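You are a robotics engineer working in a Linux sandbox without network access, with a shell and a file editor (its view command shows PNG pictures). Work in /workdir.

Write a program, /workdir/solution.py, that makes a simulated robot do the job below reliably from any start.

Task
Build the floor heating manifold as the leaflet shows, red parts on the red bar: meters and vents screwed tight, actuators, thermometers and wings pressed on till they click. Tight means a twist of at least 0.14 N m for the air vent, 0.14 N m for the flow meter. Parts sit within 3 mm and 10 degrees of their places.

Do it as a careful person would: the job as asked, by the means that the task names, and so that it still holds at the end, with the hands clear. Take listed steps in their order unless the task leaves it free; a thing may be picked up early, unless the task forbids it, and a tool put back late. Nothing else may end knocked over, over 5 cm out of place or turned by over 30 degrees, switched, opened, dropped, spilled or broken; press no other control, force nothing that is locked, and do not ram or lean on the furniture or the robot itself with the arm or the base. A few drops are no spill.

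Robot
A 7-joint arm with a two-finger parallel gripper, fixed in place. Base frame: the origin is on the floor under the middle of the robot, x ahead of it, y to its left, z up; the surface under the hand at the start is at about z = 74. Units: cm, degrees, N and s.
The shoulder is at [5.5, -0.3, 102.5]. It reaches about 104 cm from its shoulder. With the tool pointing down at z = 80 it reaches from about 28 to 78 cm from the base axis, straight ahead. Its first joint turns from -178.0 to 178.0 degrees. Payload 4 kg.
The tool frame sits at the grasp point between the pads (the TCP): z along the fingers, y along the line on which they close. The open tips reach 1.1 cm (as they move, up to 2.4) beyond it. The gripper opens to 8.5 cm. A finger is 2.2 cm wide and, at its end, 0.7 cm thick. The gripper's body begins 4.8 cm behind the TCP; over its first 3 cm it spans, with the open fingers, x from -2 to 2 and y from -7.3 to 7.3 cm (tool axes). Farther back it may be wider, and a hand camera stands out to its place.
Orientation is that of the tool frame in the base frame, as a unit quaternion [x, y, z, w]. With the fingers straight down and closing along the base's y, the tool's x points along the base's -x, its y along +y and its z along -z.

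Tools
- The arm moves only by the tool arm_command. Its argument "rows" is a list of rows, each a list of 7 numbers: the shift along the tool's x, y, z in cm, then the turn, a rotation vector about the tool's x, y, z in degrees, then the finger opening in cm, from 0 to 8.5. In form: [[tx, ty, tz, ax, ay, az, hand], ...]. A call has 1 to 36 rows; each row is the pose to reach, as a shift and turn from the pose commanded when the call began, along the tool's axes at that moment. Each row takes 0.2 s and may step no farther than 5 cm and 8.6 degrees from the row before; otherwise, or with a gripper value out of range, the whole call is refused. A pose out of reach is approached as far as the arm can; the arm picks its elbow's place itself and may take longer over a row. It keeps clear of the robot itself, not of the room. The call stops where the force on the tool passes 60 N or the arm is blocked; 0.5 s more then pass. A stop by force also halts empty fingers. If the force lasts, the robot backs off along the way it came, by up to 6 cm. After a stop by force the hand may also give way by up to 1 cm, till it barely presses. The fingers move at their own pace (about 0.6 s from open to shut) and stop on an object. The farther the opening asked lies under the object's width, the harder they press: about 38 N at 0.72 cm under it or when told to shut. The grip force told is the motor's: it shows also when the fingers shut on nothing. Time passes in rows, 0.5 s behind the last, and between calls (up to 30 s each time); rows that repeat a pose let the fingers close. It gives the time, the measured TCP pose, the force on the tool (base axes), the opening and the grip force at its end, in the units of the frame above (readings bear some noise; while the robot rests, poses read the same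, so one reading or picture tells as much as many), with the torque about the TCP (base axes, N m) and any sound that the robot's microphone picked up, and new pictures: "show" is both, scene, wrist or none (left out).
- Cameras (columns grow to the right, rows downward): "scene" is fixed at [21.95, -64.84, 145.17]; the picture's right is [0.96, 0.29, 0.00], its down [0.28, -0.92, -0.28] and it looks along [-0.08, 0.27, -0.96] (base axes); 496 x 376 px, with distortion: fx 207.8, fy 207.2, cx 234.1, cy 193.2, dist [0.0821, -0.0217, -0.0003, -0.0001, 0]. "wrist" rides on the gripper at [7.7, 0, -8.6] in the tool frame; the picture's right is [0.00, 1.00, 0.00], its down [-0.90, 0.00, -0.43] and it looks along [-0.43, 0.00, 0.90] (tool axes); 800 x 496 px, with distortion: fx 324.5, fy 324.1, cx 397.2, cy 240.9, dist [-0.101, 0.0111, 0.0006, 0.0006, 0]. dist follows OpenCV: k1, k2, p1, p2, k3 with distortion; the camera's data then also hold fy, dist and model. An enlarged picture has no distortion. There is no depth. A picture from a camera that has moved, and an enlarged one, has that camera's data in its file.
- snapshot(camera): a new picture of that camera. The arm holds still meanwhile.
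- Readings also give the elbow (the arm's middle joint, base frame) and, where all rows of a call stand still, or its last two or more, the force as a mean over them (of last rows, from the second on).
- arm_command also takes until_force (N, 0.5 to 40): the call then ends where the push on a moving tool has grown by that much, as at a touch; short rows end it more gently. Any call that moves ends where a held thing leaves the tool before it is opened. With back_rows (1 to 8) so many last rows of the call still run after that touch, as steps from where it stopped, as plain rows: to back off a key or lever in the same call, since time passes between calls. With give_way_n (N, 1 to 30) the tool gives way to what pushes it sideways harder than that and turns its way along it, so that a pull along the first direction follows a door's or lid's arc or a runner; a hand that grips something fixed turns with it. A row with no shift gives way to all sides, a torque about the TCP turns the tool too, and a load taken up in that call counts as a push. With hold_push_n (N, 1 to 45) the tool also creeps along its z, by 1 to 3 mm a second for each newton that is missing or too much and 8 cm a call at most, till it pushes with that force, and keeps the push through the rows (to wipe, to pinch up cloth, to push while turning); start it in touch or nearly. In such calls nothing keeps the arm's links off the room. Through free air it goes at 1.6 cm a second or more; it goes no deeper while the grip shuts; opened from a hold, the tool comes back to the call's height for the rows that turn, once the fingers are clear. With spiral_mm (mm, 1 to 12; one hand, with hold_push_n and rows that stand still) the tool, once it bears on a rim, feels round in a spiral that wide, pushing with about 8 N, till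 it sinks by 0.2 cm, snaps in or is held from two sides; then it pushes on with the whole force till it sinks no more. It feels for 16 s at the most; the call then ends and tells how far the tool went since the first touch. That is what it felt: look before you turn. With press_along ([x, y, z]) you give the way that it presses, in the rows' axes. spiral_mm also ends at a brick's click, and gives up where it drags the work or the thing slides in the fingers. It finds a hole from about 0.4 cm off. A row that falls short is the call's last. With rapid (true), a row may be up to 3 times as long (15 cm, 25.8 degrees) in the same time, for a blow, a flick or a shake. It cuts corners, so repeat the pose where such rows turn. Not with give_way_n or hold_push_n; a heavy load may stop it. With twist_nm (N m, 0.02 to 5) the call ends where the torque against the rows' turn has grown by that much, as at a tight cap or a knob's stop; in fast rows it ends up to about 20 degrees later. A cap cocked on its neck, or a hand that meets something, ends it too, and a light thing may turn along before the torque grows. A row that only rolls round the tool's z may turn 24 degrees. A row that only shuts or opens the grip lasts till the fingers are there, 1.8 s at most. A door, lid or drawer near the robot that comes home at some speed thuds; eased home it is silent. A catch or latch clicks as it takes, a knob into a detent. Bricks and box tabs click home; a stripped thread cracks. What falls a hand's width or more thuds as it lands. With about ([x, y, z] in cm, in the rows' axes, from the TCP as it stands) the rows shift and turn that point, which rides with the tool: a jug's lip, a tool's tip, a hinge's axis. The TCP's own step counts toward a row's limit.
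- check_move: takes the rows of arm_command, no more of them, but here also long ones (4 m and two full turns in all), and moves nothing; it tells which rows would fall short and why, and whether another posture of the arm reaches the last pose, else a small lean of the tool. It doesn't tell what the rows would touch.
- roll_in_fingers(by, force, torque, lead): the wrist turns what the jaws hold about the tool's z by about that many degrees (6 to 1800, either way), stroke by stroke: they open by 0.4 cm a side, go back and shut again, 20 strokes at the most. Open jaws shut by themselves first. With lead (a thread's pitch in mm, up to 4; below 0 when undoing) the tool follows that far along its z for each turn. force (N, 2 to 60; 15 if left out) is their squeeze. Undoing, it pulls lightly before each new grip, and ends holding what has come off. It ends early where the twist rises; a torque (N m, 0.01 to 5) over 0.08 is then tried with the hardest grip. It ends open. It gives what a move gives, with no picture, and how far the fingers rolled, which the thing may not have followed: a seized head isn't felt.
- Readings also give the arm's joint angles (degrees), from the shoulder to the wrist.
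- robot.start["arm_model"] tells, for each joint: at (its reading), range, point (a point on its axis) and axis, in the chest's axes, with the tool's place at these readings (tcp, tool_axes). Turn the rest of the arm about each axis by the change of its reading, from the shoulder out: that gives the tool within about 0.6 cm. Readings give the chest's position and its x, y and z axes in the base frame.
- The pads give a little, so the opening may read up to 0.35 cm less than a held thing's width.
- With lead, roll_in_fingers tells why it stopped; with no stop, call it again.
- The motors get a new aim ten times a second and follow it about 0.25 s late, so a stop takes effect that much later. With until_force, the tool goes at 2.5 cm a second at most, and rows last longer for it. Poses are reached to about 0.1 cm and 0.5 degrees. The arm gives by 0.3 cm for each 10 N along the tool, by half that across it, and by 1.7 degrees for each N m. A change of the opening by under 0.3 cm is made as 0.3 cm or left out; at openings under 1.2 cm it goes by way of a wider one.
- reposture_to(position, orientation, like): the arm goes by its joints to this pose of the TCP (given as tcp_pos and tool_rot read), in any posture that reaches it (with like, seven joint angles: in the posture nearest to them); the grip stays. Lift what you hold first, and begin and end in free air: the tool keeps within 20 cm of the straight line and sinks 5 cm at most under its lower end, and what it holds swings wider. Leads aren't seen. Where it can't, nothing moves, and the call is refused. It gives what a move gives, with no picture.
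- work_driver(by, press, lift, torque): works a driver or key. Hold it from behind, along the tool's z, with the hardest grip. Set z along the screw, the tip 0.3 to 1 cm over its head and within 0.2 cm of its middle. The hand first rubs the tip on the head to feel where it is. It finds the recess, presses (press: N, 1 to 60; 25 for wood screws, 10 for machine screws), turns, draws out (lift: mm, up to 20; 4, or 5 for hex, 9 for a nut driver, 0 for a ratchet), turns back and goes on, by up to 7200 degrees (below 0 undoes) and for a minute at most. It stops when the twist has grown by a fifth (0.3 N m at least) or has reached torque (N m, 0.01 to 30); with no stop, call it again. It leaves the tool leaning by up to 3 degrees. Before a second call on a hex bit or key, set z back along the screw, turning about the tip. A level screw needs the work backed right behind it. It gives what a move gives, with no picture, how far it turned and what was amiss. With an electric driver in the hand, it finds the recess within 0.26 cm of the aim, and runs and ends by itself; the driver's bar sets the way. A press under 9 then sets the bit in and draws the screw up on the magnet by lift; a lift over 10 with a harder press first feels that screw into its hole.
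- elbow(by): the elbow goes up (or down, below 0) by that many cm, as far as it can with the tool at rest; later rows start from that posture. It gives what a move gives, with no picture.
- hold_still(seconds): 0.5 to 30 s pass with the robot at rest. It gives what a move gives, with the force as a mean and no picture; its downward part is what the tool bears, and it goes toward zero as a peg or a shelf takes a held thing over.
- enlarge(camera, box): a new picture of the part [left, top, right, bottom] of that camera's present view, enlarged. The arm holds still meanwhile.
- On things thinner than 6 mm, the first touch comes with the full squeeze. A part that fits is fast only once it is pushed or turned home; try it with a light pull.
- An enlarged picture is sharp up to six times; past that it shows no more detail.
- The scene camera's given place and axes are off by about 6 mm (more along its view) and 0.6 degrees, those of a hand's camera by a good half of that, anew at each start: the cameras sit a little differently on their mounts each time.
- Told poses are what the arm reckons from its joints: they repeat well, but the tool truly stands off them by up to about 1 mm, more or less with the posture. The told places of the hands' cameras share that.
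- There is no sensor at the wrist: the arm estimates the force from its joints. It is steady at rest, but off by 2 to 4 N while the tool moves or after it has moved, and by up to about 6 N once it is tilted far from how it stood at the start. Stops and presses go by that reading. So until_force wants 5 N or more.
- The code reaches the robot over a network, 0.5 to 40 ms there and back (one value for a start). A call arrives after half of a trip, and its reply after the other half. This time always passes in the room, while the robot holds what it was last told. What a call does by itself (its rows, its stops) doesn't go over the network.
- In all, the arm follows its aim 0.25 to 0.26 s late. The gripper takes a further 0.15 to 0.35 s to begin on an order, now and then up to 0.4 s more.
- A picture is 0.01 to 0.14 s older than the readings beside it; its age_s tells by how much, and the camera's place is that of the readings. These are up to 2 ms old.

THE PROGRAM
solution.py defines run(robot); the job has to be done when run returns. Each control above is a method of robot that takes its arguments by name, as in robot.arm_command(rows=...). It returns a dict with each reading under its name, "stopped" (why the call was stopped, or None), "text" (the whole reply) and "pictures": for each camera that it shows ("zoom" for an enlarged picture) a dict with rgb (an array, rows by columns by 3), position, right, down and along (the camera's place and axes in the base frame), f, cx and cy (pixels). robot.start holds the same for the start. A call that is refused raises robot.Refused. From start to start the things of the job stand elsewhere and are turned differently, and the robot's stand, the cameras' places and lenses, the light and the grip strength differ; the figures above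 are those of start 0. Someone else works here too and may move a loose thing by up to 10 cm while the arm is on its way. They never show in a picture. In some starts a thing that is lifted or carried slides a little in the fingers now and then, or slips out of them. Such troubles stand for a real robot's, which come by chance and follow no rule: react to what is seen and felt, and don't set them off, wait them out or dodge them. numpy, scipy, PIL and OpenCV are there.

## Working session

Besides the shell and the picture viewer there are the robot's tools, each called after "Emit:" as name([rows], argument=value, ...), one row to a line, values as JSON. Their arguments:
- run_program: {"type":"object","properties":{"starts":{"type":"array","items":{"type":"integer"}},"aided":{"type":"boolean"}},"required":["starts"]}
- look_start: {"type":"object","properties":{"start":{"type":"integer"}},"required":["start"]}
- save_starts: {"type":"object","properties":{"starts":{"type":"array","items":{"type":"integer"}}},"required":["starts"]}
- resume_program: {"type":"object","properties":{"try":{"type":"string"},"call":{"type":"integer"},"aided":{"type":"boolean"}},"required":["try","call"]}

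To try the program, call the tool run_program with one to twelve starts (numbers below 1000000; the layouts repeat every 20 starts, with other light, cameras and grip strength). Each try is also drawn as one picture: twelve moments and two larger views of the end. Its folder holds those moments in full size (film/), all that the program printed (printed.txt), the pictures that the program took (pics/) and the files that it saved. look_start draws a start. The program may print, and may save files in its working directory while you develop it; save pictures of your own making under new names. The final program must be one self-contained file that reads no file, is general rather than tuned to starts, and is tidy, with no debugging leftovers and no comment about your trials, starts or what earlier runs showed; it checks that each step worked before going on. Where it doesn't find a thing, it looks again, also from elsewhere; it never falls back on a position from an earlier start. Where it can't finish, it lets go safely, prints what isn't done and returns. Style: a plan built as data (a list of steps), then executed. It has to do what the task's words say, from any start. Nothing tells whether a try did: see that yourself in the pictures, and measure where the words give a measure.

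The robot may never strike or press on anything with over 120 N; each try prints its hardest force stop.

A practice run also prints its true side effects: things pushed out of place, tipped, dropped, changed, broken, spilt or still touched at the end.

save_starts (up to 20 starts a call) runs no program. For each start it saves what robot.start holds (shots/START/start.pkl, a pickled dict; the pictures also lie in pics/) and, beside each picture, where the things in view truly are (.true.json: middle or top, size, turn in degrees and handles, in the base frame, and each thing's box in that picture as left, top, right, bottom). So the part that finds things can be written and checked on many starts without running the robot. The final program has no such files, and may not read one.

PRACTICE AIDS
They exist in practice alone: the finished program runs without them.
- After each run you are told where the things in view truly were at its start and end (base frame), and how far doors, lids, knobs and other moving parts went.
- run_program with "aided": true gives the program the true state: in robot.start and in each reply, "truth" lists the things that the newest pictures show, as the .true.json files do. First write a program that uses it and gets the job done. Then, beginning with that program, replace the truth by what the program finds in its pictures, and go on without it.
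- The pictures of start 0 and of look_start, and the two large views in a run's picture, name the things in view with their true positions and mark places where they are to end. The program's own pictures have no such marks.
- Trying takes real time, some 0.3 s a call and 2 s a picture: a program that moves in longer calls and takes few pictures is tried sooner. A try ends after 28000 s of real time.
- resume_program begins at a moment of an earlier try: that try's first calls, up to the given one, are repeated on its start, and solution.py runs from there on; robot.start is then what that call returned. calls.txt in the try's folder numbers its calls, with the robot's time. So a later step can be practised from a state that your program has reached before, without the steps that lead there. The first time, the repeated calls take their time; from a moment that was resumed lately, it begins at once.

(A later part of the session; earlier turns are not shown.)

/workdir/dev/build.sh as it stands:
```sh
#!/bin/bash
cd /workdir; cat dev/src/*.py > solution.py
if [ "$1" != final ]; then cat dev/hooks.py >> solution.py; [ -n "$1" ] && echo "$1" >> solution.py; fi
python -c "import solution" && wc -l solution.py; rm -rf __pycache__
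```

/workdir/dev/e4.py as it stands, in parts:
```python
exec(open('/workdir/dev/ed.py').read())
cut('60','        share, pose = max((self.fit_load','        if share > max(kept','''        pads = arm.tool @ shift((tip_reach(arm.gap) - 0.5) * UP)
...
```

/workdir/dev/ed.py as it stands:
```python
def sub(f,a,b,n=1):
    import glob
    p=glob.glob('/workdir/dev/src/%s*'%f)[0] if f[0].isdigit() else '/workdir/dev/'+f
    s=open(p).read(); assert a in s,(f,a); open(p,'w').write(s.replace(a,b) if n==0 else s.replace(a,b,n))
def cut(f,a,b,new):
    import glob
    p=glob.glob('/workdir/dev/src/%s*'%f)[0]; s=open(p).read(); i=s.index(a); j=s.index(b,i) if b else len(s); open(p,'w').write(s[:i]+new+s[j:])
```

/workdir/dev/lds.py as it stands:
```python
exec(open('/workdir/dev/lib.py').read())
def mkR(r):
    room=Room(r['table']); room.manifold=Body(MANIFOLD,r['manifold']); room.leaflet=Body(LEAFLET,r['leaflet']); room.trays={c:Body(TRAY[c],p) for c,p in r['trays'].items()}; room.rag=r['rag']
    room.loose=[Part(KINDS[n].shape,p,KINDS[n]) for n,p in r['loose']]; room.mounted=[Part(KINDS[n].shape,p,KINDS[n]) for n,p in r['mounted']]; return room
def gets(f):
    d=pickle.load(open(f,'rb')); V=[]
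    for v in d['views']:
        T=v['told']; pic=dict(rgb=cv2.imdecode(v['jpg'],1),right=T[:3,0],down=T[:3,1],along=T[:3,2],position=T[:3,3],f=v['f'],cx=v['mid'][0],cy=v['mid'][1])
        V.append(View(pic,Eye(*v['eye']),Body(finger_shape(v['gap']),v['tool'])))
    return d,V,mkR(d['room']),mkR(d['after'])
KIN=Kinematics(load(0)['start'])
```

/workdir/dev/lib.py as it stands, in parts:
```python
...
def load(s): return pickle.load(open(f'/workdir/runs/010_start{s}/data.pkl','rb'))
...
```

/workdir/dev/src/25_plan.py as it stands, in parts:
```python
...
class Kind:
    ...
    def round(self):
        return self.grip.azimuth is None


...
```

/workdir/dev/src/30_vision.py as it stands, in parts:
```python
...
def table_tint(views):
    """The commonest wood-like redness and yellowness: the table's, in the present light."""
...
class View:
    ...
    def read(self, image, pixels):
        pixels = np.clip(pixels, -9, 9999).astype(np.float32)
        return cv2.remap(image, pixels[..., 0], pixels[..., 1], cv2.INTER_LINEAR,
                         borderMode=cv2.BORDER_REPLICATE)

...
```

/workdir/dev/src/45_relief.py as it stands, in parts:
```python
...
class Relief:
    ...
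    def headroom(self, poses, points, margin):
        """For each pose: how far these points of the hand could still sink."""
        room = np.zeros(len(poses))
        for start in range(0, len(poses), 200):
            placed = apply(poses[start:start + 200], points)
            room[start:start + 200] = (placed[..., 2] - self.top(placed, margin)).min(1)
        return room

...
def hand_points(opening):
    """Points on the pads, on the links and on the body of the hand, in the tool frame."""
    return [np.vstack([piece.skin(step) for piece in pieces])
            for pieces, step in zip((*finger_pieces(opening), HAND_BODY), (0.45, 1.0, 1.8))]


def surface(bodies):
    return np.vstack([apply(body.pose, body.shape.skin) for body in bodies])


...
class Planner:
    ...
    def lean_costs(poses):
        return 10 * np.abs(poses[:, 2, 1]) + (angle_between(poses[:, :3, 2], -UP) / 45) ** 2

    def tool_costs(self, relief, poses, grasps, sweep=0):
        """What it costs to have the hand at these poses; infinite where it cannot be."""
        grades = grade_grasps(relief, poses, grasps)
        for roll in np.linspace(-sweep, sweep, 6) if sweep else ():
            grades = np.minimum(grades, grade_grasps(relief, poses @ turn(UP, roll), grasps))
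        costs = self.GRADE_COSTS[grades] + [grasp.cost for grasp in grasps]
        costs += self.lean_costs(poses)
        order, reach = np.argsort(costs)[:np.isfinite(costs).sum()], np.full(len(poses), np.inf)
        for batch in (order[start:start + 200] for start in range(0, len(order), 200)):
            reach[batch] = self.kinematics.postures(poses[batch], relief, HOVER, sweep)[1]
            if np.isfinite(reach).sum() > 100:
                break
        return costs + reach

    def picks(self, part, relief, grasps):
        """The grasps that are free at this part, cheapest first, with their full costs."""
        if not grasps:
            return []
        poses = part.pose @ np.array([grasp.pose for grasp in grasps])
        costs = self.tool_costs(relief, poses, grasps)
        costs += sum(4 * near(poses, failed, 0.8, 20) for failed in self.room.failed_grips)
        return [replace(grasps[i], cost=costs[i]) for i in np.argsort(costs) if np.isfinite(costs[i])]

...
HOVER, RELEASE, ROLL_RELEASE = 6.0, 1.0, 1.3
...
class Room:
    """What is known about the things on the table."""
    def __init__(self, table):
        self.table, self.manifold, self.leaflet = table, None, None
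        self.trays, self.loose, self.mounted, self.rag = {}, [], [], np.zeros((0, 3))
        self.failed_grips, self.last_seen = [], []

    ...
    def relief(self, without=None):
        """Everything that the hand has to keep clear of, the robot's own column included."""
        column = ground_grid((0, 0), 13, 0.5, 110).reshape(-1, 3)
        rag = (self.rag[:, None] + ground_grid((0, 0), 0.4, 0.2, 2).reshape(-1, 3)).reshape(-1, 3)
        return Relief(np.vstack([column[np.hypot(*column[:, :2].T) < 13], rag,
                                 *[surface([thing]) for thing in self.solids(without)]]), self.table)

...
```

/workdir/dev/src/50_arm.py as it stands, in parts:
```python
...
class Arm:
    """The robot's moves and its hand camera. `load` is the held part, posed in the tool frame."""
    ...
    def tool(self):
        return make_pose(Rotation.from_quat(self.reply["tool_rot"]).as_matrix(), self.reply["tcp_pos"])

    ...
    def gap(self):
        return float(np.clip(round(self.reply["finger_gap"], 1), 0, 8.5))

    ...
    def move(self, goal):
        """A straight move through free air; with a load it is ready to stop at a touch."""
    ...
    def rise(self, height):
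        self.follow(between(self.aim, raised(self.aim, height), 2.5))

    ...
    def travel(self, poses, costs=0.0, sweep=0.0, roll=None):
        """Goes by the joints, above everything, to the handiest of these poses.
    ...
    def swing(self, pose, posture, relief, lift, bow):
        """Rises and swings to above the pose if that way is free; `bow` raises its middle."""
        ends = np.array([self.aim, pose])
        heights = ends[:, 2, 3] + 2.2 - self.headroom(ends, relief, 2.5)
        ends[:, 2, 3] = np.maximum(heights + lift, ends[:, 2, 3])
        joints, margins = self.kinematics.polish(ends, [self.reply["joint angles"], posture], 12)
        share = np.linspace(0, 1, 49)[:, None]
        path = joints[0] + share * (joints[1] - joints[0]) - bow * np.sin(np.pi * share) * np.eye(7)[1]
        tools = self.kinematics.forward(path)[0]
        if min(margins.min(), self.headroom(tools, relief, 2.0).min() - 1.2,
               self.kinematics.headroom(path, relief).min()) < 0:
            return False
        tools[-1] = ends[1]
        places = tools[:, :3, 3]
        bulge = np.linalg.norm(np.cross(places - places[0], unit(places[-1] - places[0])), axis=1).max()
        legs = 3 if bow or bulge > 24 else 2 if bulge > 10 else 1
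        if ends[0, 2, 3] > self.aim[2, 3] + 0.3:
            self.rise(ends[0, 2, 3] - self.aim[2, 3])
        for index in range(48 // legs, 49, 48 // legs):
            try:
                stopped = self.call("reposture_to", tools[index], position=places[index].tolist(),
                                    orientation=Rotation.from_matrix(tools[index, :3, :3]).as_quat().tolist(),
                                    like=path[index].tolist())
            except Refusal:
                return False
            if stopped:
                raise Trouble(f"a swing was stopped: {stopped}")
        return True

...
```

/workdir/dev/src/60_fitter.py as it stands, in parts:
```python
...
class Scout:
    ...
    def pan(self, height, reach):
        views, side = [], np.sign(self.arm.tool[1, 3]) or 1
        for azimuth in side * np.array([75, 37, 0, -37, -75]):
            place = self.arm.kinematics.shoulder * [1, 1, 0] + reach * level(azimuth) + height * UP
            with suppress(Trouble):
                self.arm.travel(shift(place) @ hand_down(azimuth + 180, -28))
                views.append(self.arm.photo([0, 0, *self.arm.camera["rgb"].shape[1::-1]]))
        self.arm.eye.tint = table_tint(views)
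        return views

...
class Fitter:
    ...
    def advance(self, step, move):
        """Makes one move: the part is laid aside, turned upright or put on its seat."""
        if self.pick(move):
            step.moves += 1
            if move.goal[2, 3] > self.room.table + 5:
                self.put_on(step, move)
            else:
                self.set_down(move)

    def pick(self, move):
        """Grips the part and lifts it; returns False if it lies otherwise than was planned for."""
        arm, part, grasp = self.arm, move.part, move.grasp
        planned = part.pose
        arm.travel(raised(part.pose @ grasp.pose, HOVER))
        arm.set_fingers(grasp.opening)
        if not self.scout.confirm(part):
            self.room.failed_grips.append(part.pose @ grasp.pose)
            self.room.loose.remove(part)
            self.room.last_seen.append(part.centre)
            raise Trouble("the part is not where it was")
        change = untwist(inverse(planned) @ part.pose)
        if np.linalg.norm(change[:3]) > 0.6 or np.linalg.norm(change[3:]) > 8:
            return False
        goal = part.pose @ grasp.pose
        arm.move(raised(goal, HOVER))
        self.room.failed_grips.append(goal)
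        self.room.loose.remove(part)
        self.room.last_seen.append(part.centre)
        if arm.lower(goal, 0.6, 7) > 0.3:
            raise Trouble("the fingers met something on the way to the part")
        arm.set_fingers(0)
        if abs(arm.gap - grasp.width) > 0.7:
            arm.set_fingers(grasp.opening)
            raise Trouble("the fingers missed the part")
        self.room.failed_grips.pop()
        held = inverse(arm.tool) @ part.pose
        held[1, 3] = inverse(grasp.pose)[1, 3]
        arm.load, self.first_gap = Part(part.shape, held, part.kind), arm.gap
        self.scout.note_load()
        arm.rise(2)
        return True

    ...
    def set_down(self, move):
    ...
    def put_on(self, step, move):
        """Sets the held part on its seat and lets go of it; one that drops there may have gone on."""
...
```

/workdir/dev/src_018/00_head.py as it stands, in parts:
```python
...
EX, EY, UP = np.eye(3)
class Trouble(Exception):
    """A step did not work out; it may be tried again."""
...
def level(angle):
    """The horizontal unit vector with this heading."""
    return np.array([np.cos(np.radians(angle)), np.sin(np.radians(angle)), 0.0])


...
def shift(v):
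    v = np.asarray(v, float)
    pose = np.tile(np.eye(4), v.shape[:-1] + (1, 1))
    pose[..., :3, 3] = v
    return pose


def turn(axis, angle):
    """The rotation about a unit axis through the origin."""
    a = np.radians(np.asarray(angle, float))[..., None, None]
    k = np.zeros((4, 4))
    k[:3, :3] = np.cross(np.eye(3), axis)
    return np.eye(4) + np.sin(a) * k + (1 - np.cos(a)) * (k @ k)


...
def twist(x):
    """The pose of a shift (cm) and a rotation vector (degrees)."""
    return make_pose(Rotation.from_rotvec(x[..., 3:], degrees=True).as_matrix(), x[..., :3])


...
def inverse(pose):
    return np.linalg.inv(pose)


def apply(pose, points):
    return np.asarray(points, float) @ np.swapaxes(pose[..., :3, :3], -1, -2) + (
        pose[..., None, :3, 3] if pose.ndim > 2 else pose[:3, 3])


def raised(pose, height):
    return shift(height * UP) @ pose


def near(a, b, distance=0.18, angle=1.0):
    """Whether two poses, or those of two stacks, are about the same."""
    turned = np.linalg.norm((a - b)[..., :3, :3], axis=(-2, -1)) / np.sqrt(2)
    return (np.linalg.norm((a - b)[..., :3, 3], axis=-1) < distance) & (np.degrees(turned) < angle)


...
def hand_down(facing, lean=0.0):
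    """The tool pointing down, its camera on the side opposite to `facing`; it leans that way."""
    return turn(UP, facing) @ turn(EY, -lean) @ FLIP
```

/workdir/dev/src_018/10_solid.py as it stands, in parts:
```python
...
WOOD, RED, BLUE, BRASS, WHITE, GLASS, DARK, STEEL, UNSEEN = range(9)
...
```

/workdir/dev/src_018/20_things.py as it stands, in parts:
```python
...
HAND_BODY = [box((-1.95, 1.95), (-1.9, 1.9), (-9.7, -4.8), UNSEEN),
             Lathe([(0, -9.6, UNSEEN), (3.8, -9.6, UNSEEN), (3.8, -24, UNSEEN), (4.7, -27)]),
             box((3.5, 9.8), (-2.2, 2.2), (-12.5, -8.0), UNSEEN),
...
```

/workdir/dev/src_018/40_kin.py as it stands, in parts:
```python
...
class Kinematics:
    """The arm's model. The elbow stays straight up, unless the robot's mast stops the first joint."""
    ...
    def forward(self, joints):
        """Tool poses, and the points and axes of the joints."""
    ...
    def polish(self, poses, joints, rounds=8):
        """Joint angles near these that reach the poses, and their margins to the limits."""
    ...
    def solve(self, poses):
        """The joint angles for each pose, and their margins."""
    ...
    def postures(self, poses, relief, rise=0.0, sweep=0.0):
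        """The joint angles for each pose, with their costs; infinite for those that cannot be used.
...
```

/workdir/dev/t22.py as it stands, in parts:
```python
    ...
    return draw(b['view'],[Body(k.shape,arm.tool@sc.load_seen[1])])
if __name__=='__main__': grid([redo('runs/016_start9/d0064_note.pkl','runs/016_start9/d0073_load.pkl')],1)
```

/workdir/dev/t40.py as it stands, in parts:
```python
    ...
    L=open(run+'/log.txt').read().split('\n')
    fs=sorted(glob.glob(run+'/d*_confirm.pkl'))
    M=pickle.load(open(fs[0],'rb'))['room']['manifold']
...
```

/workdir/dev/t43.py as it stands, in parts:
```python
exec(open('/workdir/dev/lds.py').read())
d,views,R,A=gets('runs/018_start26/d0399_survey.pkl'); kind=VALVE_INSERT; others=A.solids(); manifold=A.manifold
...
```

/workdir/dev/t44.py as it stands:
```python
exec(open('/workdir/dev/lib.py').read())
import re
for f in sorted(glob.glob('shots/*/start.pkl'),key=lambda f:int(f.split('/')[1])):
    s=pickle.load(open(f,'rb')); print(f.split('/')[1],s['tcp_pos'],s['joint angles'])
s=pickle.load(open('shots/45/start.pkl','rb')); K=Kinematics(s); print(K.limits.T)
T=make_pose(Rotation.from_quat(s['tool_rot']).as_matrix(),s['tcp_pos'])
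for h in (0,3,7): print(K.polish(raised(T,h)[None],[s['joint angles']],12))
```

Emit:
save_starts(starts=[1005,1025,1045,1065,1085,1010,1030,1050,1070,1090,1012,1032,1052,1072,1017,1037,1057,1004,1024,1044])

```text
shots/1005: start.pkl, pics/000_scene.true.json, pics/000_wrist.true.json
shots/1025: start.pkl, pics/000_scene.true.json, pics/000_wrist.true.json
shots/1045: start.pkl, pics/000_scene.true.json, pics/000_wrist.true.json
shots/1065: start.pkl, pics/000_scene.true.json, pics/000_wrist.true.json
shots/1085: start.pkl, pics/000_scene.true.json, pics/000_wrist.true.json
shots/1010: start.pkl, pics/000_scene.true.json, pics/000_wrist.true.json
shots/1030: start.pkl, pics/000_scene.true.json, pics/000_wrist.true.json
shots/1050: start.pkl, pics/000_scene.true.json, pics/000_wrist.true.json
shots/1070: start.pkl, pics/000_scene.true.json, pics/000_wrist.true.json
shots/1090: start.pkl, pics/000_scene.true.json, pics/000_wrist.true.json
shots/1012: start.pkl, pics/000_scene.true.json, pics/000_wrist.true.json
shots/1032: start.pkl, pics/000_scene.true.json, pics/000_wrist.true.json
shots/1052: start.pkl, pics/000_scene.true.json, pics/000_wrist.true.json
shots/1072: start.pkl, pics/000_scene.true.json, pics/000_wrist.true.json
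shots/1017: start.pkl, pics/000_scene.true.json, pics/000_wrist.true.json
shots/1037: start.pkl, pics/000_scene.true.json, pics/000_wrist.true.json
shots/1057: start.pkl, pics/000_scene.true.json, pics/000_wrist.true.json
shots/1004: start.pkl, pics/000_scene.true.json, pics/000_wrist.true.json
shots/1024: start.pkl, pics/000_scene.true.json, pics/000_wrist.true.json
shots/1044: start.pkl, pics/000_scene.true.json, pics/000_wrist.true.json
```

```bash
cd /workdir; python dev/t44.py | sed -n 22,41p; for r in runs/01[789]_start*; do python - <<E
import json
p=json.load(open('$r/pics/000_wrist.json')); print([round(x) for x in p['position']],end=' ')
E
done
```

```text
1004 [10.41, -44.78, 105.72] [-84.2, 19.5, 0.6, 80.5, -0.3, 80.0, -95.3]
1005 [38.41, 18.43, 106.45] [-2.6, 12.2, -39.5, 92.3, 7.9, 78.2, 142.0]
1010 [43.38, 15.52, 101.84] [-5.9, 18.8, -38.3, 93.5, 12.2, 71.8, 145.3]
1012 [42.85, -29.58, 110.59] [-26.2, 22.3, 20.6, 68.4, -7.7, 90.5, -134.7]
1017 [47.84, -25.8, 103.66] [-12.0, 27.3, 32.6, 75.8, -14.5, 80.9, -136.0]
1024 [25.31, -38.32, 108.55] [-59.2, 16.1, 5.7, 80.2, -1.5, 83.9, -115.1]
1025 [36.78, -25.34, 100.79] [-27.1, 14.5, 16.0, 97.3, -4.2, 68.7, -135.8]
1030 [23.46, -29.4, 110.52] [-58.9, 3.9, 0.6, 91.5, 0.0, 84.6, -120.4]
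1032 [54.29, 2.26, 101.34] [-30.7, 38.2, -62.0, 78.5, 33.4, 82.7, 150.0]
1037 [38.5, -25.57, 111.11] [-19.5, 14.0, 25.5, 79.4, -6.0, 88.0, -135.5]
1044 [12.24, -44.33, 107.73] [-68.0, 19.0, 20.6, 78.5, -6.6, 83.7, -91.7]
1045 [41.41, 28.69, 110.7] [33.0, 20.1, -8.9, 70.9, 3.0, 89.3, 138.5]
1050 [38.45, -25.28, 111.12] [-15.8, 13.9, 29.9, 79.9, -6.8, 88.0, -134.8]
1052 [47.07, 33.27, 102.18] [34.4, 31.7, -8.1, 68.2, 4.3, 80.3, 137.9]
1057 [33.4, -31.54, 108.8] [-47.0, 14.4, 3.0, 81.9, -0.8, 83.7, -130.0]
1065 [50.41, -6.31, 104.75] [13.6, 20.8, 31.9, 83.1, -11.0, 79.2, -161.4]
1070 [43.65, -14.45, 105.84] [-1.3, 13.5, 25.6, 89.8, -5.9, 78.1, -152.6]
1072 [41.46, -19.92, 109.23] [-0.7, 14.1, 38.2, 84.2, -8.7, 84.7, -141.2]
1085 [37.14, -30.94, 107.89] [-29.1, 17.9, 22.6, 79.9, -6.8, 83.5, -128.5]
1090 [45.53, 6.45, 102.46] [-34.3, 25.9, -64.1, 92.9, 23.9, 76.4, 146.7]
[37, 31, 115] [42, -7, 111] [41, -25, 114] [38, 7, 116] [10, -33, 119] [35, -8, 117] [-4, -37, 116] [38, -29, 110] [42, -18, 112] [21, -36, 115] [32, -28, 118] [32, -24, 120] [37, -10, 113] [35, 16, 119] [-10, -46, 111] [34, 18, 109] [40, 16, 112] [36, 16, 119] [25, -32, 114] [42, -21, 111] [21, 36, 111] [3, -44, 113] [30, -27, 111] [39, -24, 115] [-1, -45, 114] [38, 3, 119] [12, -45, 109] [31, 25, 120] [-11, -43, 113] [38, -2, 119] [9, 39, 111] [6, -44, 114] [28, -29, 117] [12, -32, 118] [33, -31, 118] [27, 30, 114] 
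```

```bash
cd /workdir; cat > dev/t45.py <<'E'
exec(open('/workdir/dev/lds.py').read())
class Stub:
    class Refused(Exception): pass
    def __init__(s,start): s.start=dict(start); s.K=Kinematics(start); s.set(start['joint angles']); s.n=0
    def set(s,q):
        s.q=np.array(q,float); T=s.K.forward(s.q)[0][0]; s.T=T
        s.start.update({'joint angles':list(s.q),'tcp_pos':list(T[:3,3]),'tool_rot':list(Rotation.from_matrix(T[:3,:3]).as_quat()),'stopped':None,'text':''}); return dict(s.start)
    def ik(s,P,q):
        s.K.LEFT_STOP=max(92.,q[0]); j,m=s.K.polish(P[None],[q],15); s.K.LEFT_STOP=92.; return j[0],m[0]
    def arm_command(s,rows,**k):
        T=s.T; q=s.q; s.n+=1
        for r in rows:
            j,m=s.ik(T@twist(np.array(r[:6])),q)
            if m<-1.2: break
            q=j
        return s.set(q)
    def reposture_to(s,position,orientation,like): s.n+=1; return s.set(like)
if __name__=='__main__':
    bad=0
    for f in sorted(glob.glob('shots/*/start.pkl')):
        r=Stub(pickle.load(open(f,'rb'))); a=Arm(r,Room(74.)); side=np.sign(a.tool[1,3]) or 1; out=[]
        for az in side*np.array([75,37]):
            try: a.travel(shift(a.kinematics.shoulder*[1,1,0]+42*level(az)+113*UP)@hand_down(az+180,-28)); out.append(r.n)
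            except Trouble: out.append('X')
        if 'X' in out or '/45/' in f: print(f,out)
    rng=np.random.default_rng(int(sys.argv[1])); S=pickle.load(open('shots/8/start.pkl','rb')); n=0
    for run in sorted(glob.glob('runs/019_start*'))[int(sys.argv[1])::2]:
        fs=sorted(glob.glob(run+'/d*_confirm.pkl'))
        if not fs: continue
        R=mkR(pickle.load(open(fs[len(fs)*2//3],'rb'))['room']); rel=R.relief(); K=Kinematics(S)
        def poses(N):
            C=np.array([R.manifold.centre,*[t.centre for t in R.trays.values()]])[rng.integers(3,size=N)]+rng.uniform(-15,15,(N,3)); C[:,2]=R.table+2
            P=shift(C)@hand_down(rng.uniform(0,360,N),rng.choice([0,20,40,60],N)+rng.uniform(0,5,N))@turn(UP,rng.choice([0,180],N))
            P[:,2,3]-=rel.headroom(P,np.vstack(hand_points(5.0)),0.25)
            q,c=K.postures(P,rel,HOVER); return P[np.isfinite(c)],q[np.isfinite(c)]
        P,Q=poses(200)
        for i in range(len(P)-1):
            r=Stub(S); r.set(Q[i]); r.start['finger_gap']=5.; a=Arm(r,R); n+=1
            a.rise(rng.choice([6,6,12,20]))
            try: a.travel(raised(P[i+1],6))
            except Trouble as e: bad+=1; print(run[9:],a.tool[:3,3].round(),r.q.round(),'->',P[i+1][:3,3].round(),Q[i+1].round(),'hr %.1f'%a.headroom(a.tool[None],rel,2.0)[0]) if bad<9 else 0
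    print('bad',bad,'of',n)
E
timeout 550 python dev/t45.py 0 > /tmp/a0 2>&1 & timeout 550 python dev/t45.py 1 > /tmp/a1 2>&1; wait; cat /tmp/a0 /tmp/a1 | cut -c1-200
```

```text
shots/45/start.pkl ['X', 'X']
start40 [ 49. -17.  84.] [ -12.   62.    0.   58.   14.   99. -162.] -> [ 18. -75.  76.] [-89.  78.   0.  22. -20.  75.  78.] hr 2.9
start40 [ 18. -75.  82.] [-89.  75.   0.  18. -20.  81.  75.] -> [ 49. -31.  77.] [ -40.   41.    0.  111.  -39.   11. -124.] hr 1.6
start40 [ -2. -64.  94.] [-113.   73.    0.   12.  -39.  112.  -71.] -> [43. -7. 78.] [-11.  35.   0. 121.  -2.  24.  54.] hr 13.2
start44 [ 31. -44. 106.] [-45.  49.   0.  43.  30. 117.  50.] -> [ 25. -69.  80.] [-95.  66.   0.  75. -83.  56. -46.] hr 18.7
start44 [  3. -50.  92.] [ -74.   68.    0.   42.   37.  118. -139.] -> [  5. -60.  78.] [-89.  54.   0.  72.   5.  53. -77.] hr 11.1
start44 [53. -4. 91.] [   1.   63.    0.   42.   11.  118. -165.] -> [ 13. -52.  78.] [-81.  62.   0.  58.   1.  82.   3.] hr 10.2
start46 [50. 14. 94.] [  37.   62.    0.   53.   35.  117. -145.] -> [45. 25. 82.] [30. 53.  0. 72. -3. 80. -6.] hr 13.4
start46 [59. 14. 95.] [  28.   64.    0.   30.   27.  117. -136.] -> [30. 34. 88.] [ 14.  39.   0. 137. -95.  60.  -4.] hr 14.4
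bad 14 of 772
shots/45/start.pkl ['X', 'X']
start41 [ 44. -16.  98.] [-43.  55.   0.  62. -30. 118. -31.] -> [58. 24. 78.] [  9.  72.   0.  45. -29.  91. 137.] hr 14.7
start47 [ 54. -19.  96.] [-43.  66.   0.  42. -43. 118. -48.] -> [ 18. -55.  82.] [-79.  48.   0.  76.  -3.  58. 133.] hr 12.6
start47 [ 36. -42.  98.] [-66.  59.   0.  37. -24. 118. -38.] -> [50.  0. 76.] [-19.  62.   0.  77. -28.  78. 154.] hr 9.1
start47 [ 36. -43. 106.] [-39.  52.   0.  36.  32. 118.  56.] -> [ 58. -25.  78.] [-13.  52.   0.  84.  35.  47.  72.] hr 17.2
start49 [ 62. -39.  97.] [-35.  65.   0.  11.  -0. 104. 151.] -> [56. 20. 77.] [  23.   51.    0.   82.    4.   49. -127.] hr 16.1
start51 [42. 42. 90.] [ 37.  71.   0.  24. -26. 117. 138.] -> [38. 51. 77.] [  85.   73.    0.   69.   65.   78. -142.] hr 8.9
start51 [51. 11. 99.] [ 25.  54.   0.  48.  21. 118.  30.] -> [45. 14. 86.] [  35.   26.    0.  120.   42.   33. -103.] hr 9.5
bad 7 of 667
```

```bash
cd /workdir; cat > /tmp/e.py <<'E'
exec(open('/workdir/dev/ed.py').read())
sub('50','''        joints, margins = self.kinematics.polish(ends, [self.reply["joint angles"], posture], 12)
''','''        joints, margins = self.kinematics.polish(ends, [self.reply["joint angles"], posture], 12)
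        if margins[0] < 0:
            ends[0], joints[0], margins[0] = self.aim, self.reply["joint angles"], 0
''')
sub('50','''"""Rises and swings to above the pose if that way is free; `bow` raises its middle."""''','''"""Rises, if it can, and swings to above the pose if that way is free; `bow` raises its middle."""''')
sub('60','''        self.arm.eye.tint = table_tint(views)
''','''        if not views:
            raise Trouble("the arm finds no way to look round")
        self.arm.eye.tint = table_tint(views)
''')
E
python /tmp/e.py; timeout 550 python dev/t45.py 0 > /tmp/a0 2>&1 & timeout 550 python dev/t45.py 1 > /tmp/a1 2>&1; wait; cat /tmp/a0 /tmp/a1 | cut -c1-200
```

```text
shots/45/start.pkl [2, 3]
start40 [ 49. -17.  84.] [ -12.   62.    0.   58.   14.   99. -162.] -> [ 18. -75.  76.] [-89.  78.   0.  22. -20.  75.  78.] hr 2.9
start50 [ 41. -30.  89.] [-40.  29.   0. 100.   2.  50. -44.] -> [ 43. -15.  77.] [ -65.   63.    0.  135. -101.   64. -160.] hr 8.1
start50 [ 43. -15.  85.] [ -65.   48.    0.  138.  -96.   63. -173.] -> [46. 37. 77.] [66. 55.  0. 95. 63. 52. 39.] hr -2.3
bad 3 of 772
shots/45/start.pkl [2, 3]
bad 0 of 667
```

```bash
cd /workdir; cat > /tmp/e.py <<'E'
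exec(open('/workdir/dev/ed.py').read())
cut('50','''        """Rises, if it can''','''        share = np.linspace(0, 1, 49)''','''        """Swings to the pose if the way is free; both ends are lifted if they can be, and `bow`
        raises the middle."""
        plain, postures = np.array([self.aim, pose]), np.array([self.reply["joint angles"], posture])
        ends = plain.copy()
        ends[:, 2, 3] += np.maximum(2.2 + lift - self.headroom(plain, relief, 2.5), 0)
        joints, margins = self.kinematics.polish(ends, postures, 12)
        ends[margins < 0], joints[margins < 0] = plain[margins < 0], postures[margins < 0]
''')
sub('50','''        if min(margins.min(), self.headroom(tools, relief, 2.0).min() - 1.2,
               self.kinematics.headroom(path, relief).min()) < 0:
''','''        if self.headroom(tools, relief, 2.0).min() < 1.2 or self.kinematics.headroom(path, relief).min() < 0:
''')
sub('60','''        if self.pick(move):
            step.moves += 1
            if move.goal[2, 3] > self.room.table + 5:
                self.put_on(step, move)
            else:
                self.set_down(move)
''','''        try:
            if self.pick(move):
                step.moves += 1
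                if move.goal[2, 3] > self.room.table + 5:
                    self.put_on(step, move)
                else:
                    self.set_down(move)
        except Trouble as trouble:
            if not isinstance(trouble, Dropped):
                self.room.failed_hands += [pose @ move.grasp.pose for pose in (move.part.pose, move.goal)]
            raise
''')
sub('60','''            self.room.failed_grips.append(part.pose @ grasp.pose)
''','')
sub('60','''        self.room.failed_grips.append(goal)
''','')
sub('60','''        self.room.failed_grips.pop()
''','')
sub('45','''        costs += sum(4 * near(poses, failed, 0.8, 20) for failed in self.room.failed_grips)
''','')
sub('45','''        costs += self.lean_costs(poses)
        order''','''        costs += self.lean_costs(poses)
        costs += sum(4 * near(poses, failed, 0.8, 20) for failed in self.room.failed_hands)
        order''')
sub('45','self.failed_grips, self.last_seen','self.failed_hands, self.last_seen')
E
python /tmp/e.py; grep -n failed_grips dev/src/*.py dev/hooks.py; timeout 550 python dev/t45.py 0 > /tmp/a0 2>&1 & timeout 550 python dev/t45.py 1 > /tmp/a1 2>&1; wait; cat /tmp/a0 /tmp/a1 | cut -c1-200
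grep -n -B14 -A3 "fingers missed" runs/019_start46/log.txt | cut -c1-200; grep -n -B7 -A12 "met something" runs/019_start40/log.txt | cut -c1-200
```

```text
shots/45/start.pkl [2, 3]
start50 [ 41. -30.  89.] [-40.  29.   0. 100.   2.  50. -44.] -> [ 43. -15.  77.] [ -65.   63.    0.  135. -101.   64. -160.] hr 8.1
start50 [ 43. -15.  85.] [ -65.   48.    0.  138.  -96.   63. -173.] -> [46. 37. 77.] [66. 55.  0. 95. 63. 52. 39.] hr -2.3
bad 2 of 772
shots/45/start.pkl [2, 3]
bad 0 of 667
364- 346  967 MANIFOLD True [0.93, 0.93] moved [-0.03 -0.01 -0.01] 
365- 347  967 SEAT (array([0.02, 0.05, 0.17]), 0) 1 best 0.91 0.87 
366- 347  967 DONE locking ring at 0 cm on the red bar
367- 347  967 STEP locking ring at 5 cm on the red bar
368- 347  967 PLAN locking ring [ 1.   56.76 75.2 ] tilt 0 -> [36.43 29.66 83.16] tilt 0 cost 2.6 w 3.0 o 4.6 lean 0 0
369- 348  969   . arm_ [33.05, 33.31, 94.57] F [-1.5, -0.6, -1.0] Tz -0.02 g 3.93 j [ 2 -1 59 23]
370- 349  973   . repo [0.99, 56.79, 85.91] F [-1.5, -1.9, 0.5] Tz -0.01 g 3.93 j [ -5   4  60 -46]
371- 350  974   . arm_ [0.99, 56.75, 83.34] F [-0.8, -0.8, -0.1] Tz 0.08 g 3.93 j [ -5   4  57 -47]
372- 351  975   . arm_ [1.0, 56.7, 83.3] F [-1.1, -0.6, -1.1] Tz 0.1 g 4.53 j [ -5   4  57 -47]
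373- 352  975 CONFIRM True [0.85] moved [ 0.03 -0.08  0.  ] 
374- 353  976   . arm_ [1.0, 56.7, 83.3] F [-0.9, -0.8, -1.1] Tz 0.11 g 4.53 j [ -5   4  57 -47]
375- 354  980   . arm_ ('until_force', 7) [1.02, 56.67, 77.25] F [-1.7, 0.5, -0.5] Tz 0.13 g 4.53 j [ -4   5  50 -47]
376- 355  981   . arm_ [1.02, 56.68, 77.24] F [-1.7, 0.4, -0.2] Tz 0.12 g 0.0 j [ -4   5  50 -47]
377- 356  983   . arm_ [1.02, 56.68, 77.24] F [-1.8, 0.3, -0.2] Tz 0.13 g 4.53 j [ -4   5  50 -47]
378: 356  983 TROUBLE in advance : the fingers missed the part
379- 357  984   . arm_ [0.99, 56.61, 83.33] F [-2.1, -0.5, -1.1] Tz -0.2 g 4.56 j [ -5   4  57 -47]
380- 358  985   . arm_ [0.99, 56.61, 83.32] F [-2.1, -0.4, -1.2] Tz -0.21 g 5.04 j [ -5   4  57 -47]
381- 359  990   . repo [-2.2, 53.24, 102.87] F [-0.2, -2.4, 0.0] Tz -0.02 g 5.04 j [-25  25  80  38]
894- 810 1960   . arm_ [39.99, -31.6, 95.24] F [0.0, -0.8, -2.2] Tz -0.1 g 2.87 j [-1  1 63 89]
895- 811 1970   . repo [13.31, -72.61, 90.06] F [1.5, -1.0, -2.5] Tz -0.34 g 2.87 j [   3   59   54 -104]
896- 812 1971   . arm_ [13.33, -72.51, 82.6] F [-1.5, -2.3, -2.7] Tz -0.15 g 2.87 j [   7   61   48 -112]
897- 813 1973   . arm_ [13.31, -72.51, 82.64] F [-0.8, -2.3, -2.0] Tz -0.24 g 7.05 j [   7   61   48 -112]
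898- 814 1973 CONFIRM True [0.8] moved [-0.07 -0.15 -0.1 ] 
899- 815 1974   . arm_ [13.32, -72.65, 82.43] F [-0.4, -3.0, -3.0] Tz -0.32 g 7.05 j [  11   68   47 -122]
900- 816 1978   . arm_ ('until_force', 7) [13.39, -72.9, 76.99] F [-0.7, -2.1, -0.9] Tz -0.15 g 7.05 j [  13   69   44 -128] the wrist leant on something, up to 10 N
901: 816 1978 TROUBLE in advance : the fingers met something on the way to the part
902- 817 1979   . arm_ [13.31, -72.7, 82.41] F [-0.5, -2.0, -0.7] Tz -0.17 g 7.05 j [  11   68   47 -122] the wrist leant on something, up to 10 N
903- 818 1980   . arm_ [13.34, -72.69, 82.39] F [-0.5, -2.2, -0.8] Tz -0.19 g 7.05 j [  11   68   47 -122]
904- 819 1984   . repo [26.92, -64.43, 97.26] F [-2.7, -1.6, 1.8] Tz -0.08 g 7.05 j [ -1  36  90 -49]
905- 821 1988   . repo [9.57, -58.86, 98.94] F [1.6, -3.0, -2.1] Tz -0.13 g 7.05 j [  1 -20  32 -42]
906- 822 1988 TROUBLE in travel : the arm finds no way
907- 822 1988   TRUE []
908- 822 1988 SURVEY [ 12.27 -73.7   75.76] (18,) 1 [('wing', 12, -74, 101)]
909- 822 1988 PLAN blue wing [ 12.28 -73.71  75.57] tilt 101 -> [ -0.7 -65.1  74.6] tilt 0 cost 35.7 w 5.4 o 7.0 lean -41 59
910- 823 1997   . repo [13.1, -72.95, 82.81] F [0.0, -0.4, -0.2] Tz -0.09 g 7.05 j [ 2 50 50 83]
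911- 824 1998   . arm_ [13.08, -72.94, 82.78] F [0.1, -0.3, 0.1] Tz -0.1 g 7.05 j [ 2 50 50 83]
912- 825 1998 CONFIRM True [0.84] moved [ 0.08  0.07 -0.  ] 
913- 826 1998   . arm_ [13.09, -72.94, 82.8] F [0.1, -0.3, 0.0] Tz -0.08 g 7.05 j [ 2 50 50 83]
```

```bash
cd /workdir; grep -h -o -E "the [a-z' ]+ (leant|struck|hit|touched|bumped)[^,;]*[,;][^;]*N" runs/01[4789]_start*/log.txt | sort | uniq -c; grep -l "leant" runs/01[4789]_start*/log.txt; cat > /tmp/q.py <<'E'
exec(open('/workdir/dev/lds.py').read())
d=pickle.load(open('runs/019_start40/d0814_confirm.pkl','rb')); R=mkR(d['room']); T=d['tool']; print(T, R.leaflet.pose, R.rag.mean(0) if len(R.rag) else None, len(R.rag))
T=raised(T,-5.6); P=apply(T,np.vstack(hand_points(7.0))); rel=R.relief(); print('low',P[P[:,2].argsort()[:3]]); 
for h,n in zip(hand_points(7.0),'plb'): print(n,[rel.headroom(T[None],h,m)[0].round(1) for m in (0.25,1,2.5)])
print(apply(T,[[0,0,-10],[0,0,-20],[0,0,-30],[0,0,-40]]))
E
python /tmp/q.py
```

```text
      2 the wrist leant on something, up to 10 N
runs/019_start40/log.txt
[[ -0.45  -0.7   -0.55  13.31]
 [ -0.45   0.71  -0.54 -72.51]
 [  0.77   0.    -0.63  82.64]
 [  0.     0.     0.     1.  ]] [[  0.55   0.83  -0.    55.38]
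 [ -0.83   0.55  -0.   -56.82]
 [ -0.     0.     1.    74.  ]
 [  0.     0.     0.     1.  ]] [87.7   3.21 77.  ] 545
low [[ 15.88 -75.93  75.14]
 [ 15.75 -75.8   75.14]
 [ 15.49 -75.53  75.14]]
p [np.float64(0.6), np.float64(-1.4), np.float64(-1.4)]
l [np.float64(2.4), np.float64(1.8), np.float64(1.5)]
b [np.float64(2.6), np.float64(2.0), np.float64(0.8)]
[[ 18.83 -67.1   83.39]
 [ 24.35 -61.7   89.74]
 [ 29.87 -56.29  96.09]
 [ 35.39 -50.88 102.43]]
```

View /workdir/runs/019_start40/film.png

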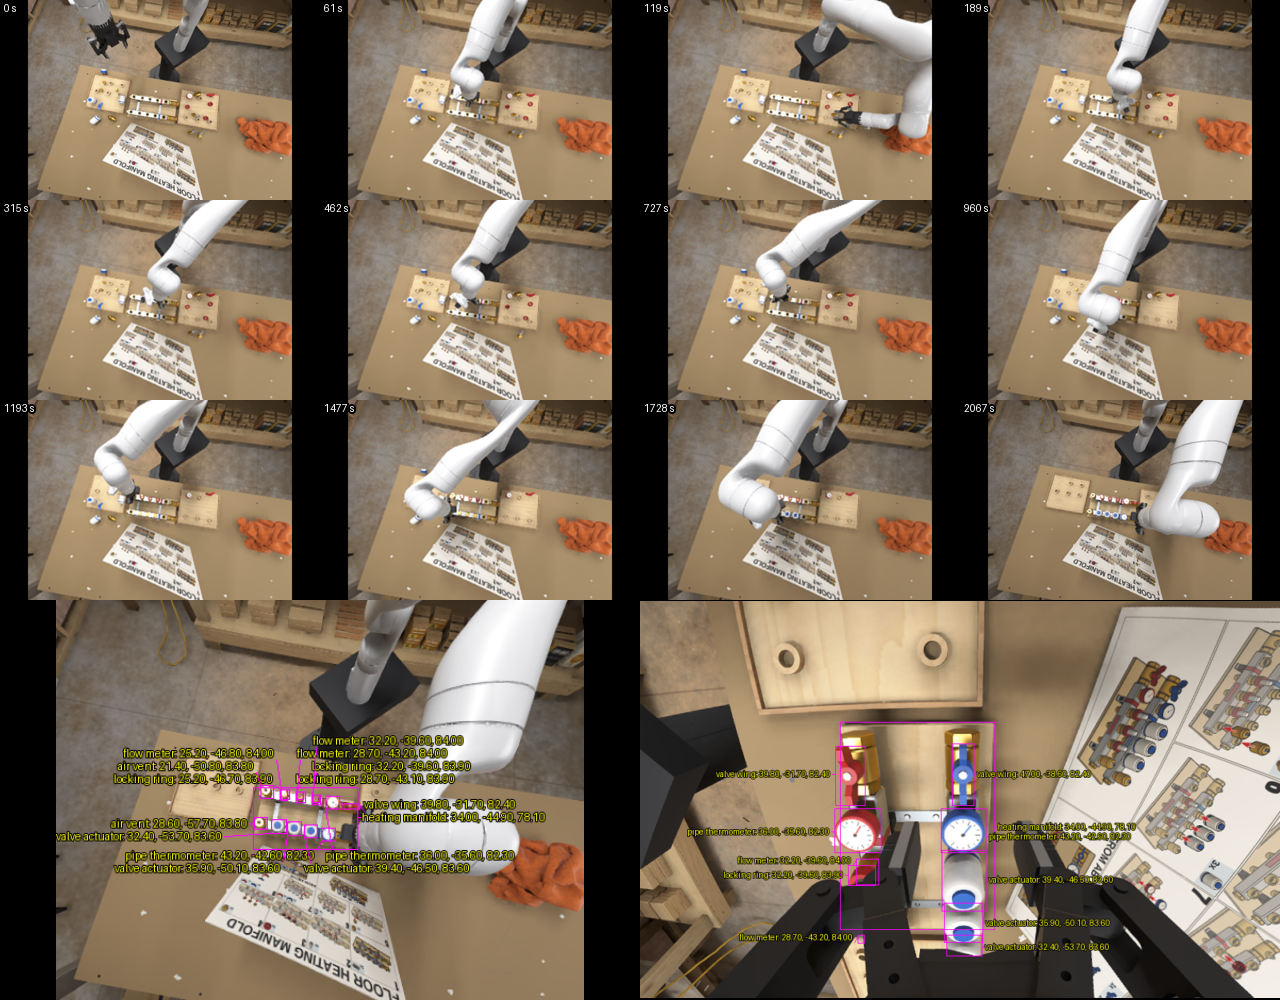

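```bash
cd /workdir; timeout 280 python dev/t10.py > /tmp/before.txt 2>&1 &
cd /workdir; sleep 3; cat > /tmp/e.py <<'E'
exec(open('/workdir/dev/ed.py').read())
sub('20','''(3.8, -24, UNSEEN), (4.7, -27)]),''','''(3.8, -22, UNSEEN), (6.2, -25, UNSEEN),
                    (6.2, -33)]),''')
E
python /tmp/e.py; python /tmp/q.py | sed -n 11,13p; python -c "
exec(open('/workdir/dev/lds.py').read()); print(KIN.hand,KIN.fore,KIN.upper)"; cat dev/t10.py | head -30; timeout 500 python dev/t10.py > /tmp/after.txt 2>&1; wait; for f in /tmp/before.txt /tmp/after.txt; do python - <<E
import re
for l in open('$f'):
    w=l.split(); c=[int(x) for x in re.findall(r' [MRS](\d+)',l)]; print(w[0],len(c),sum(c),'X' if 'None' in l or 'FAIL' in l else '',end=' | ')
print()
E
done
```

```text
p [np.float64(0.6), np.float64(-1.4), np.float64(-1.4)]
l [np.float64(2.4), np.float64(1.8), np.float64(1.5)]
b [np.float64(2.3), np.float64(1.6), np.float64(0.7)]
30.950077422379763 31.43276558138271 42.075373550327285
exec(open('/workdir/dev/lib.py').read())
big=pickle.load(open('dev/big.pkl','rb')); P=pickle.load(open('dev/parts.pkl','rb'))
def mkroom(s):
    D,eye,man,V=calibrated(s); room=Room(man.pose[2,3]); room.manifold=man; room.leaflet=Body(LEAFLET,big[s][0])
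    room.trays={c:Body(TRAY[c],p) for c,p in zip((RED,BLUE),big[s][1])}; room.rag=np.array(big[s][2]).reshape(-1,3)
    room.loose=[Part(KINDS[n].shape,p,KINDS[n]) for side,n,p in P[s]]
    for b in room.trays.values(): b.pose[2,3]=room.table
    for p in room.loose: p.pose=raised(p.pose,room.table-74)
    return Kinematics(D['start']),room
if __name__=='__main__':
  for s in (STARTS if len(sys.argv)<2 else map(int,sys.argv[1:])):
    kin,room=mkroom(s); t0=time.time(); out=[]
    for step in leaflet_steps():
        for k in range(4):
            moves=[m for p in room.loose if p.kind is step.kind and (m:=Planner(kin,room,p).next_move(step))]
            if not moves: out.append('!!NONE %s %s'%(step.kind.name,[(p.centre.round(1),round(p.tilt)) for p in room.loose if p.kind is step.kind])); break
            m=min(moves,key=lambda m:m.cost); a=m.part.pose@m.grasp.pose; b=m.goal@m.grasp.pose
            sg=lambda T:int(angle_between(T[:3,2],-UP)*np.sign(T[2,0]))
            m.part.pose=m.goal; ex=26+2*step.moves; step.moves+=1
            if m.part.tilt>5: q=m.part; q.pose=rested(q,min(rest_ups(q.kind,q.pose[2,:3]),key=lambda up: angle_between(up,q.pose[2,:3])),foot(q)).pose
            if m.goal[2,3]>room.table+5:
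                room.loose.remove(m.part); room.mounted.append(m.part)
                if m.cost>5: out.append('%s M%.0f'%(step.kind.name.split()[-1][:4],m.cost))
                break
            out.append('%s %s%.0f(%d,%d)'%(step.kind.name.split()[-1][:4],'R' if m.part.tilt>5 else 'S',m.cost-(ex if m.part.tilt>5 else 20),sg(a),sg(b)))
    print(s,'%.0fs'%(time.time()-t0),' '.join(out),flush=True)
0 18 134  | 1 12 87  | 2 17 115  | 4 19 130  | 6 13 117  | 7 15 98  | 
0 18 134  | 1 12 87  | 2 17 115  | 4 19 130  | 6 13 117  | 7 15 98  | 9 19 146  | 12 18 121  | 13 15 109  | 14 18 138  | 16 18 122  | 
```

```bash
cd /workdir; grep -n "^ 81[4-7] " runs/019_start40/log.txt | cut -c1-250 | tail -3; cat > /tmp/q.py <<'E'
exec(open('/workdir/dev/lds.py').read())
d=pickle.load(open('runs/019_start40/d0814_confirm.pkl','rb')); R=mkR(d['room']); T=d['tool'].copy(); T[:3,3]=[13.39,-72.9,76.99]
for name,B in [('man',[R.manifold]),('leaf',[R.leaflet]),*[(p.kind.name,[p]) for p in R.mounted+R.loose],('tray',[R.trays[BLUE]])]:
    P=apply(inverse(T),surface(B)); P=P[(P[:,2]<-6)&(P[:,2]>-45)]
    if len(P):
        r=np.hypot(P[:,0],P[:,1]); i=r.argmin()
        if r[i]<14: print(name,r[i].round(1),P[i].round(1))
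q,m=KIN.solve(T[None]); print(q,m)
q[0,2]=13; q,m=KIN.polish(T[None],q,20); print(q,m); pts=KIN.forward(q)[1][0]; print(pts)
E
python /tmp/q.py
```

```text
900: 816 1978   . arm_ ('until_force', 7) [13.39, -72.9, 76.99] F [-0.7, -2.1, -0.9] Tz -0.15 g 7.05 j [  13   69   44 -128] the wrist leant on something, up to 10 N
901: 816 1978 TROUBLE in advance : the fingers met something on the way to the part
902: 817 1979   . arm_ [13.31, -72.7, 82.41] F [-0.5, -2.0, -0.7] Tz -0.17 g 7.05 j [  11   68   47 -122] the wrist leant on something, up to 10 N
man 9.2 [ -9.2   0.2 -16.5]
flow meter 13.3 [ -9.3   9.5 -26.7]
valve insert 11.8 [-11.8   0.2 -25.1]
air vent 10.9 [ -6.7   8.6 -21.2]
air vent 6.1 [ -6.1   0.1 -22.4]
actuator 12.3 [-12.3   0.3 -29.2]
actuator 9.2 [ -9.1   0.2 -25.4]
tray 7.1 [-6.9 -1.4 -6.1]
[[ -66.55   67.4     0.     67.01   70.17   50.08 -119.4 ]] [50.08]
[[ -60.41   67.66   13.     67.38   57.63   43.26 -114.78]] [43.26]
[[  5.99   0.01  89.65]
 [  5.52  -0.25 102.49]
 [ 14.58 -17.49 110.49]
 [ 24.75 -34.15 118.35]
 [ 28.73 -48.67 103.94]
 [ 30.47 -56.18  96.65]
 [ 21.23 -65.21  86.01]]
```

```bash
cd /workdir; cat > /tmp/e.py <<'E'
exec(open('/workdir/dev/ed.py').read())
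sub('20','''(3.8, -22, UNSEEN), (6.2, -25, UNSEEN),
                    (6.2, -33)]),''','''(3.8, -17, UNSEEN), (6.8, -21, UNSEEN),
                    (6.8, -33)]),''')
E
python /tmp/e.py; timeout 560 python dev/t10.py 0 1 2 4 6 7 > /tmp/a0 2>&1 & timeout 560 python dev/t10.py 9 12 13 14 16 18 > /tmp/a1 2>&1; wait; cat /tmp/a0 /tmp/a1 > /tmp/after.txt; python - <<E
import re
for l in open('/tmp/after.txt'):
    w=l.split(); c=[int(x) for x in re.findall(r' [MRS](\d+)',l)]; print(w[0],w[1],len(c),sum(c),'X' if 'NONE' in l else '',end=' | ')
E
timeout 200 python dev/t45.py 0 | tail -5 | cut -c1-170
```

```text
0 46s 18 134  | 1 33s 12 87  | 2 52s 17 115  | 4 58s 19 130  | 6 35s 13 117  | 7 47s 15 98  | 9 55s 19 146  | 12 47s 18 121  | 13 42s 15 109  | 14 43s 18 138  | 16 51s 18 122  | 18 47s 19 145  | shots/45/start.pkl [2, 3]
bad 0 of 757
```

```bash
cd /workdir; dev/build.sh "DEV['limit']=4500"; cp -r dev/src dev/src_020
```

```text
2451 solution.py
```

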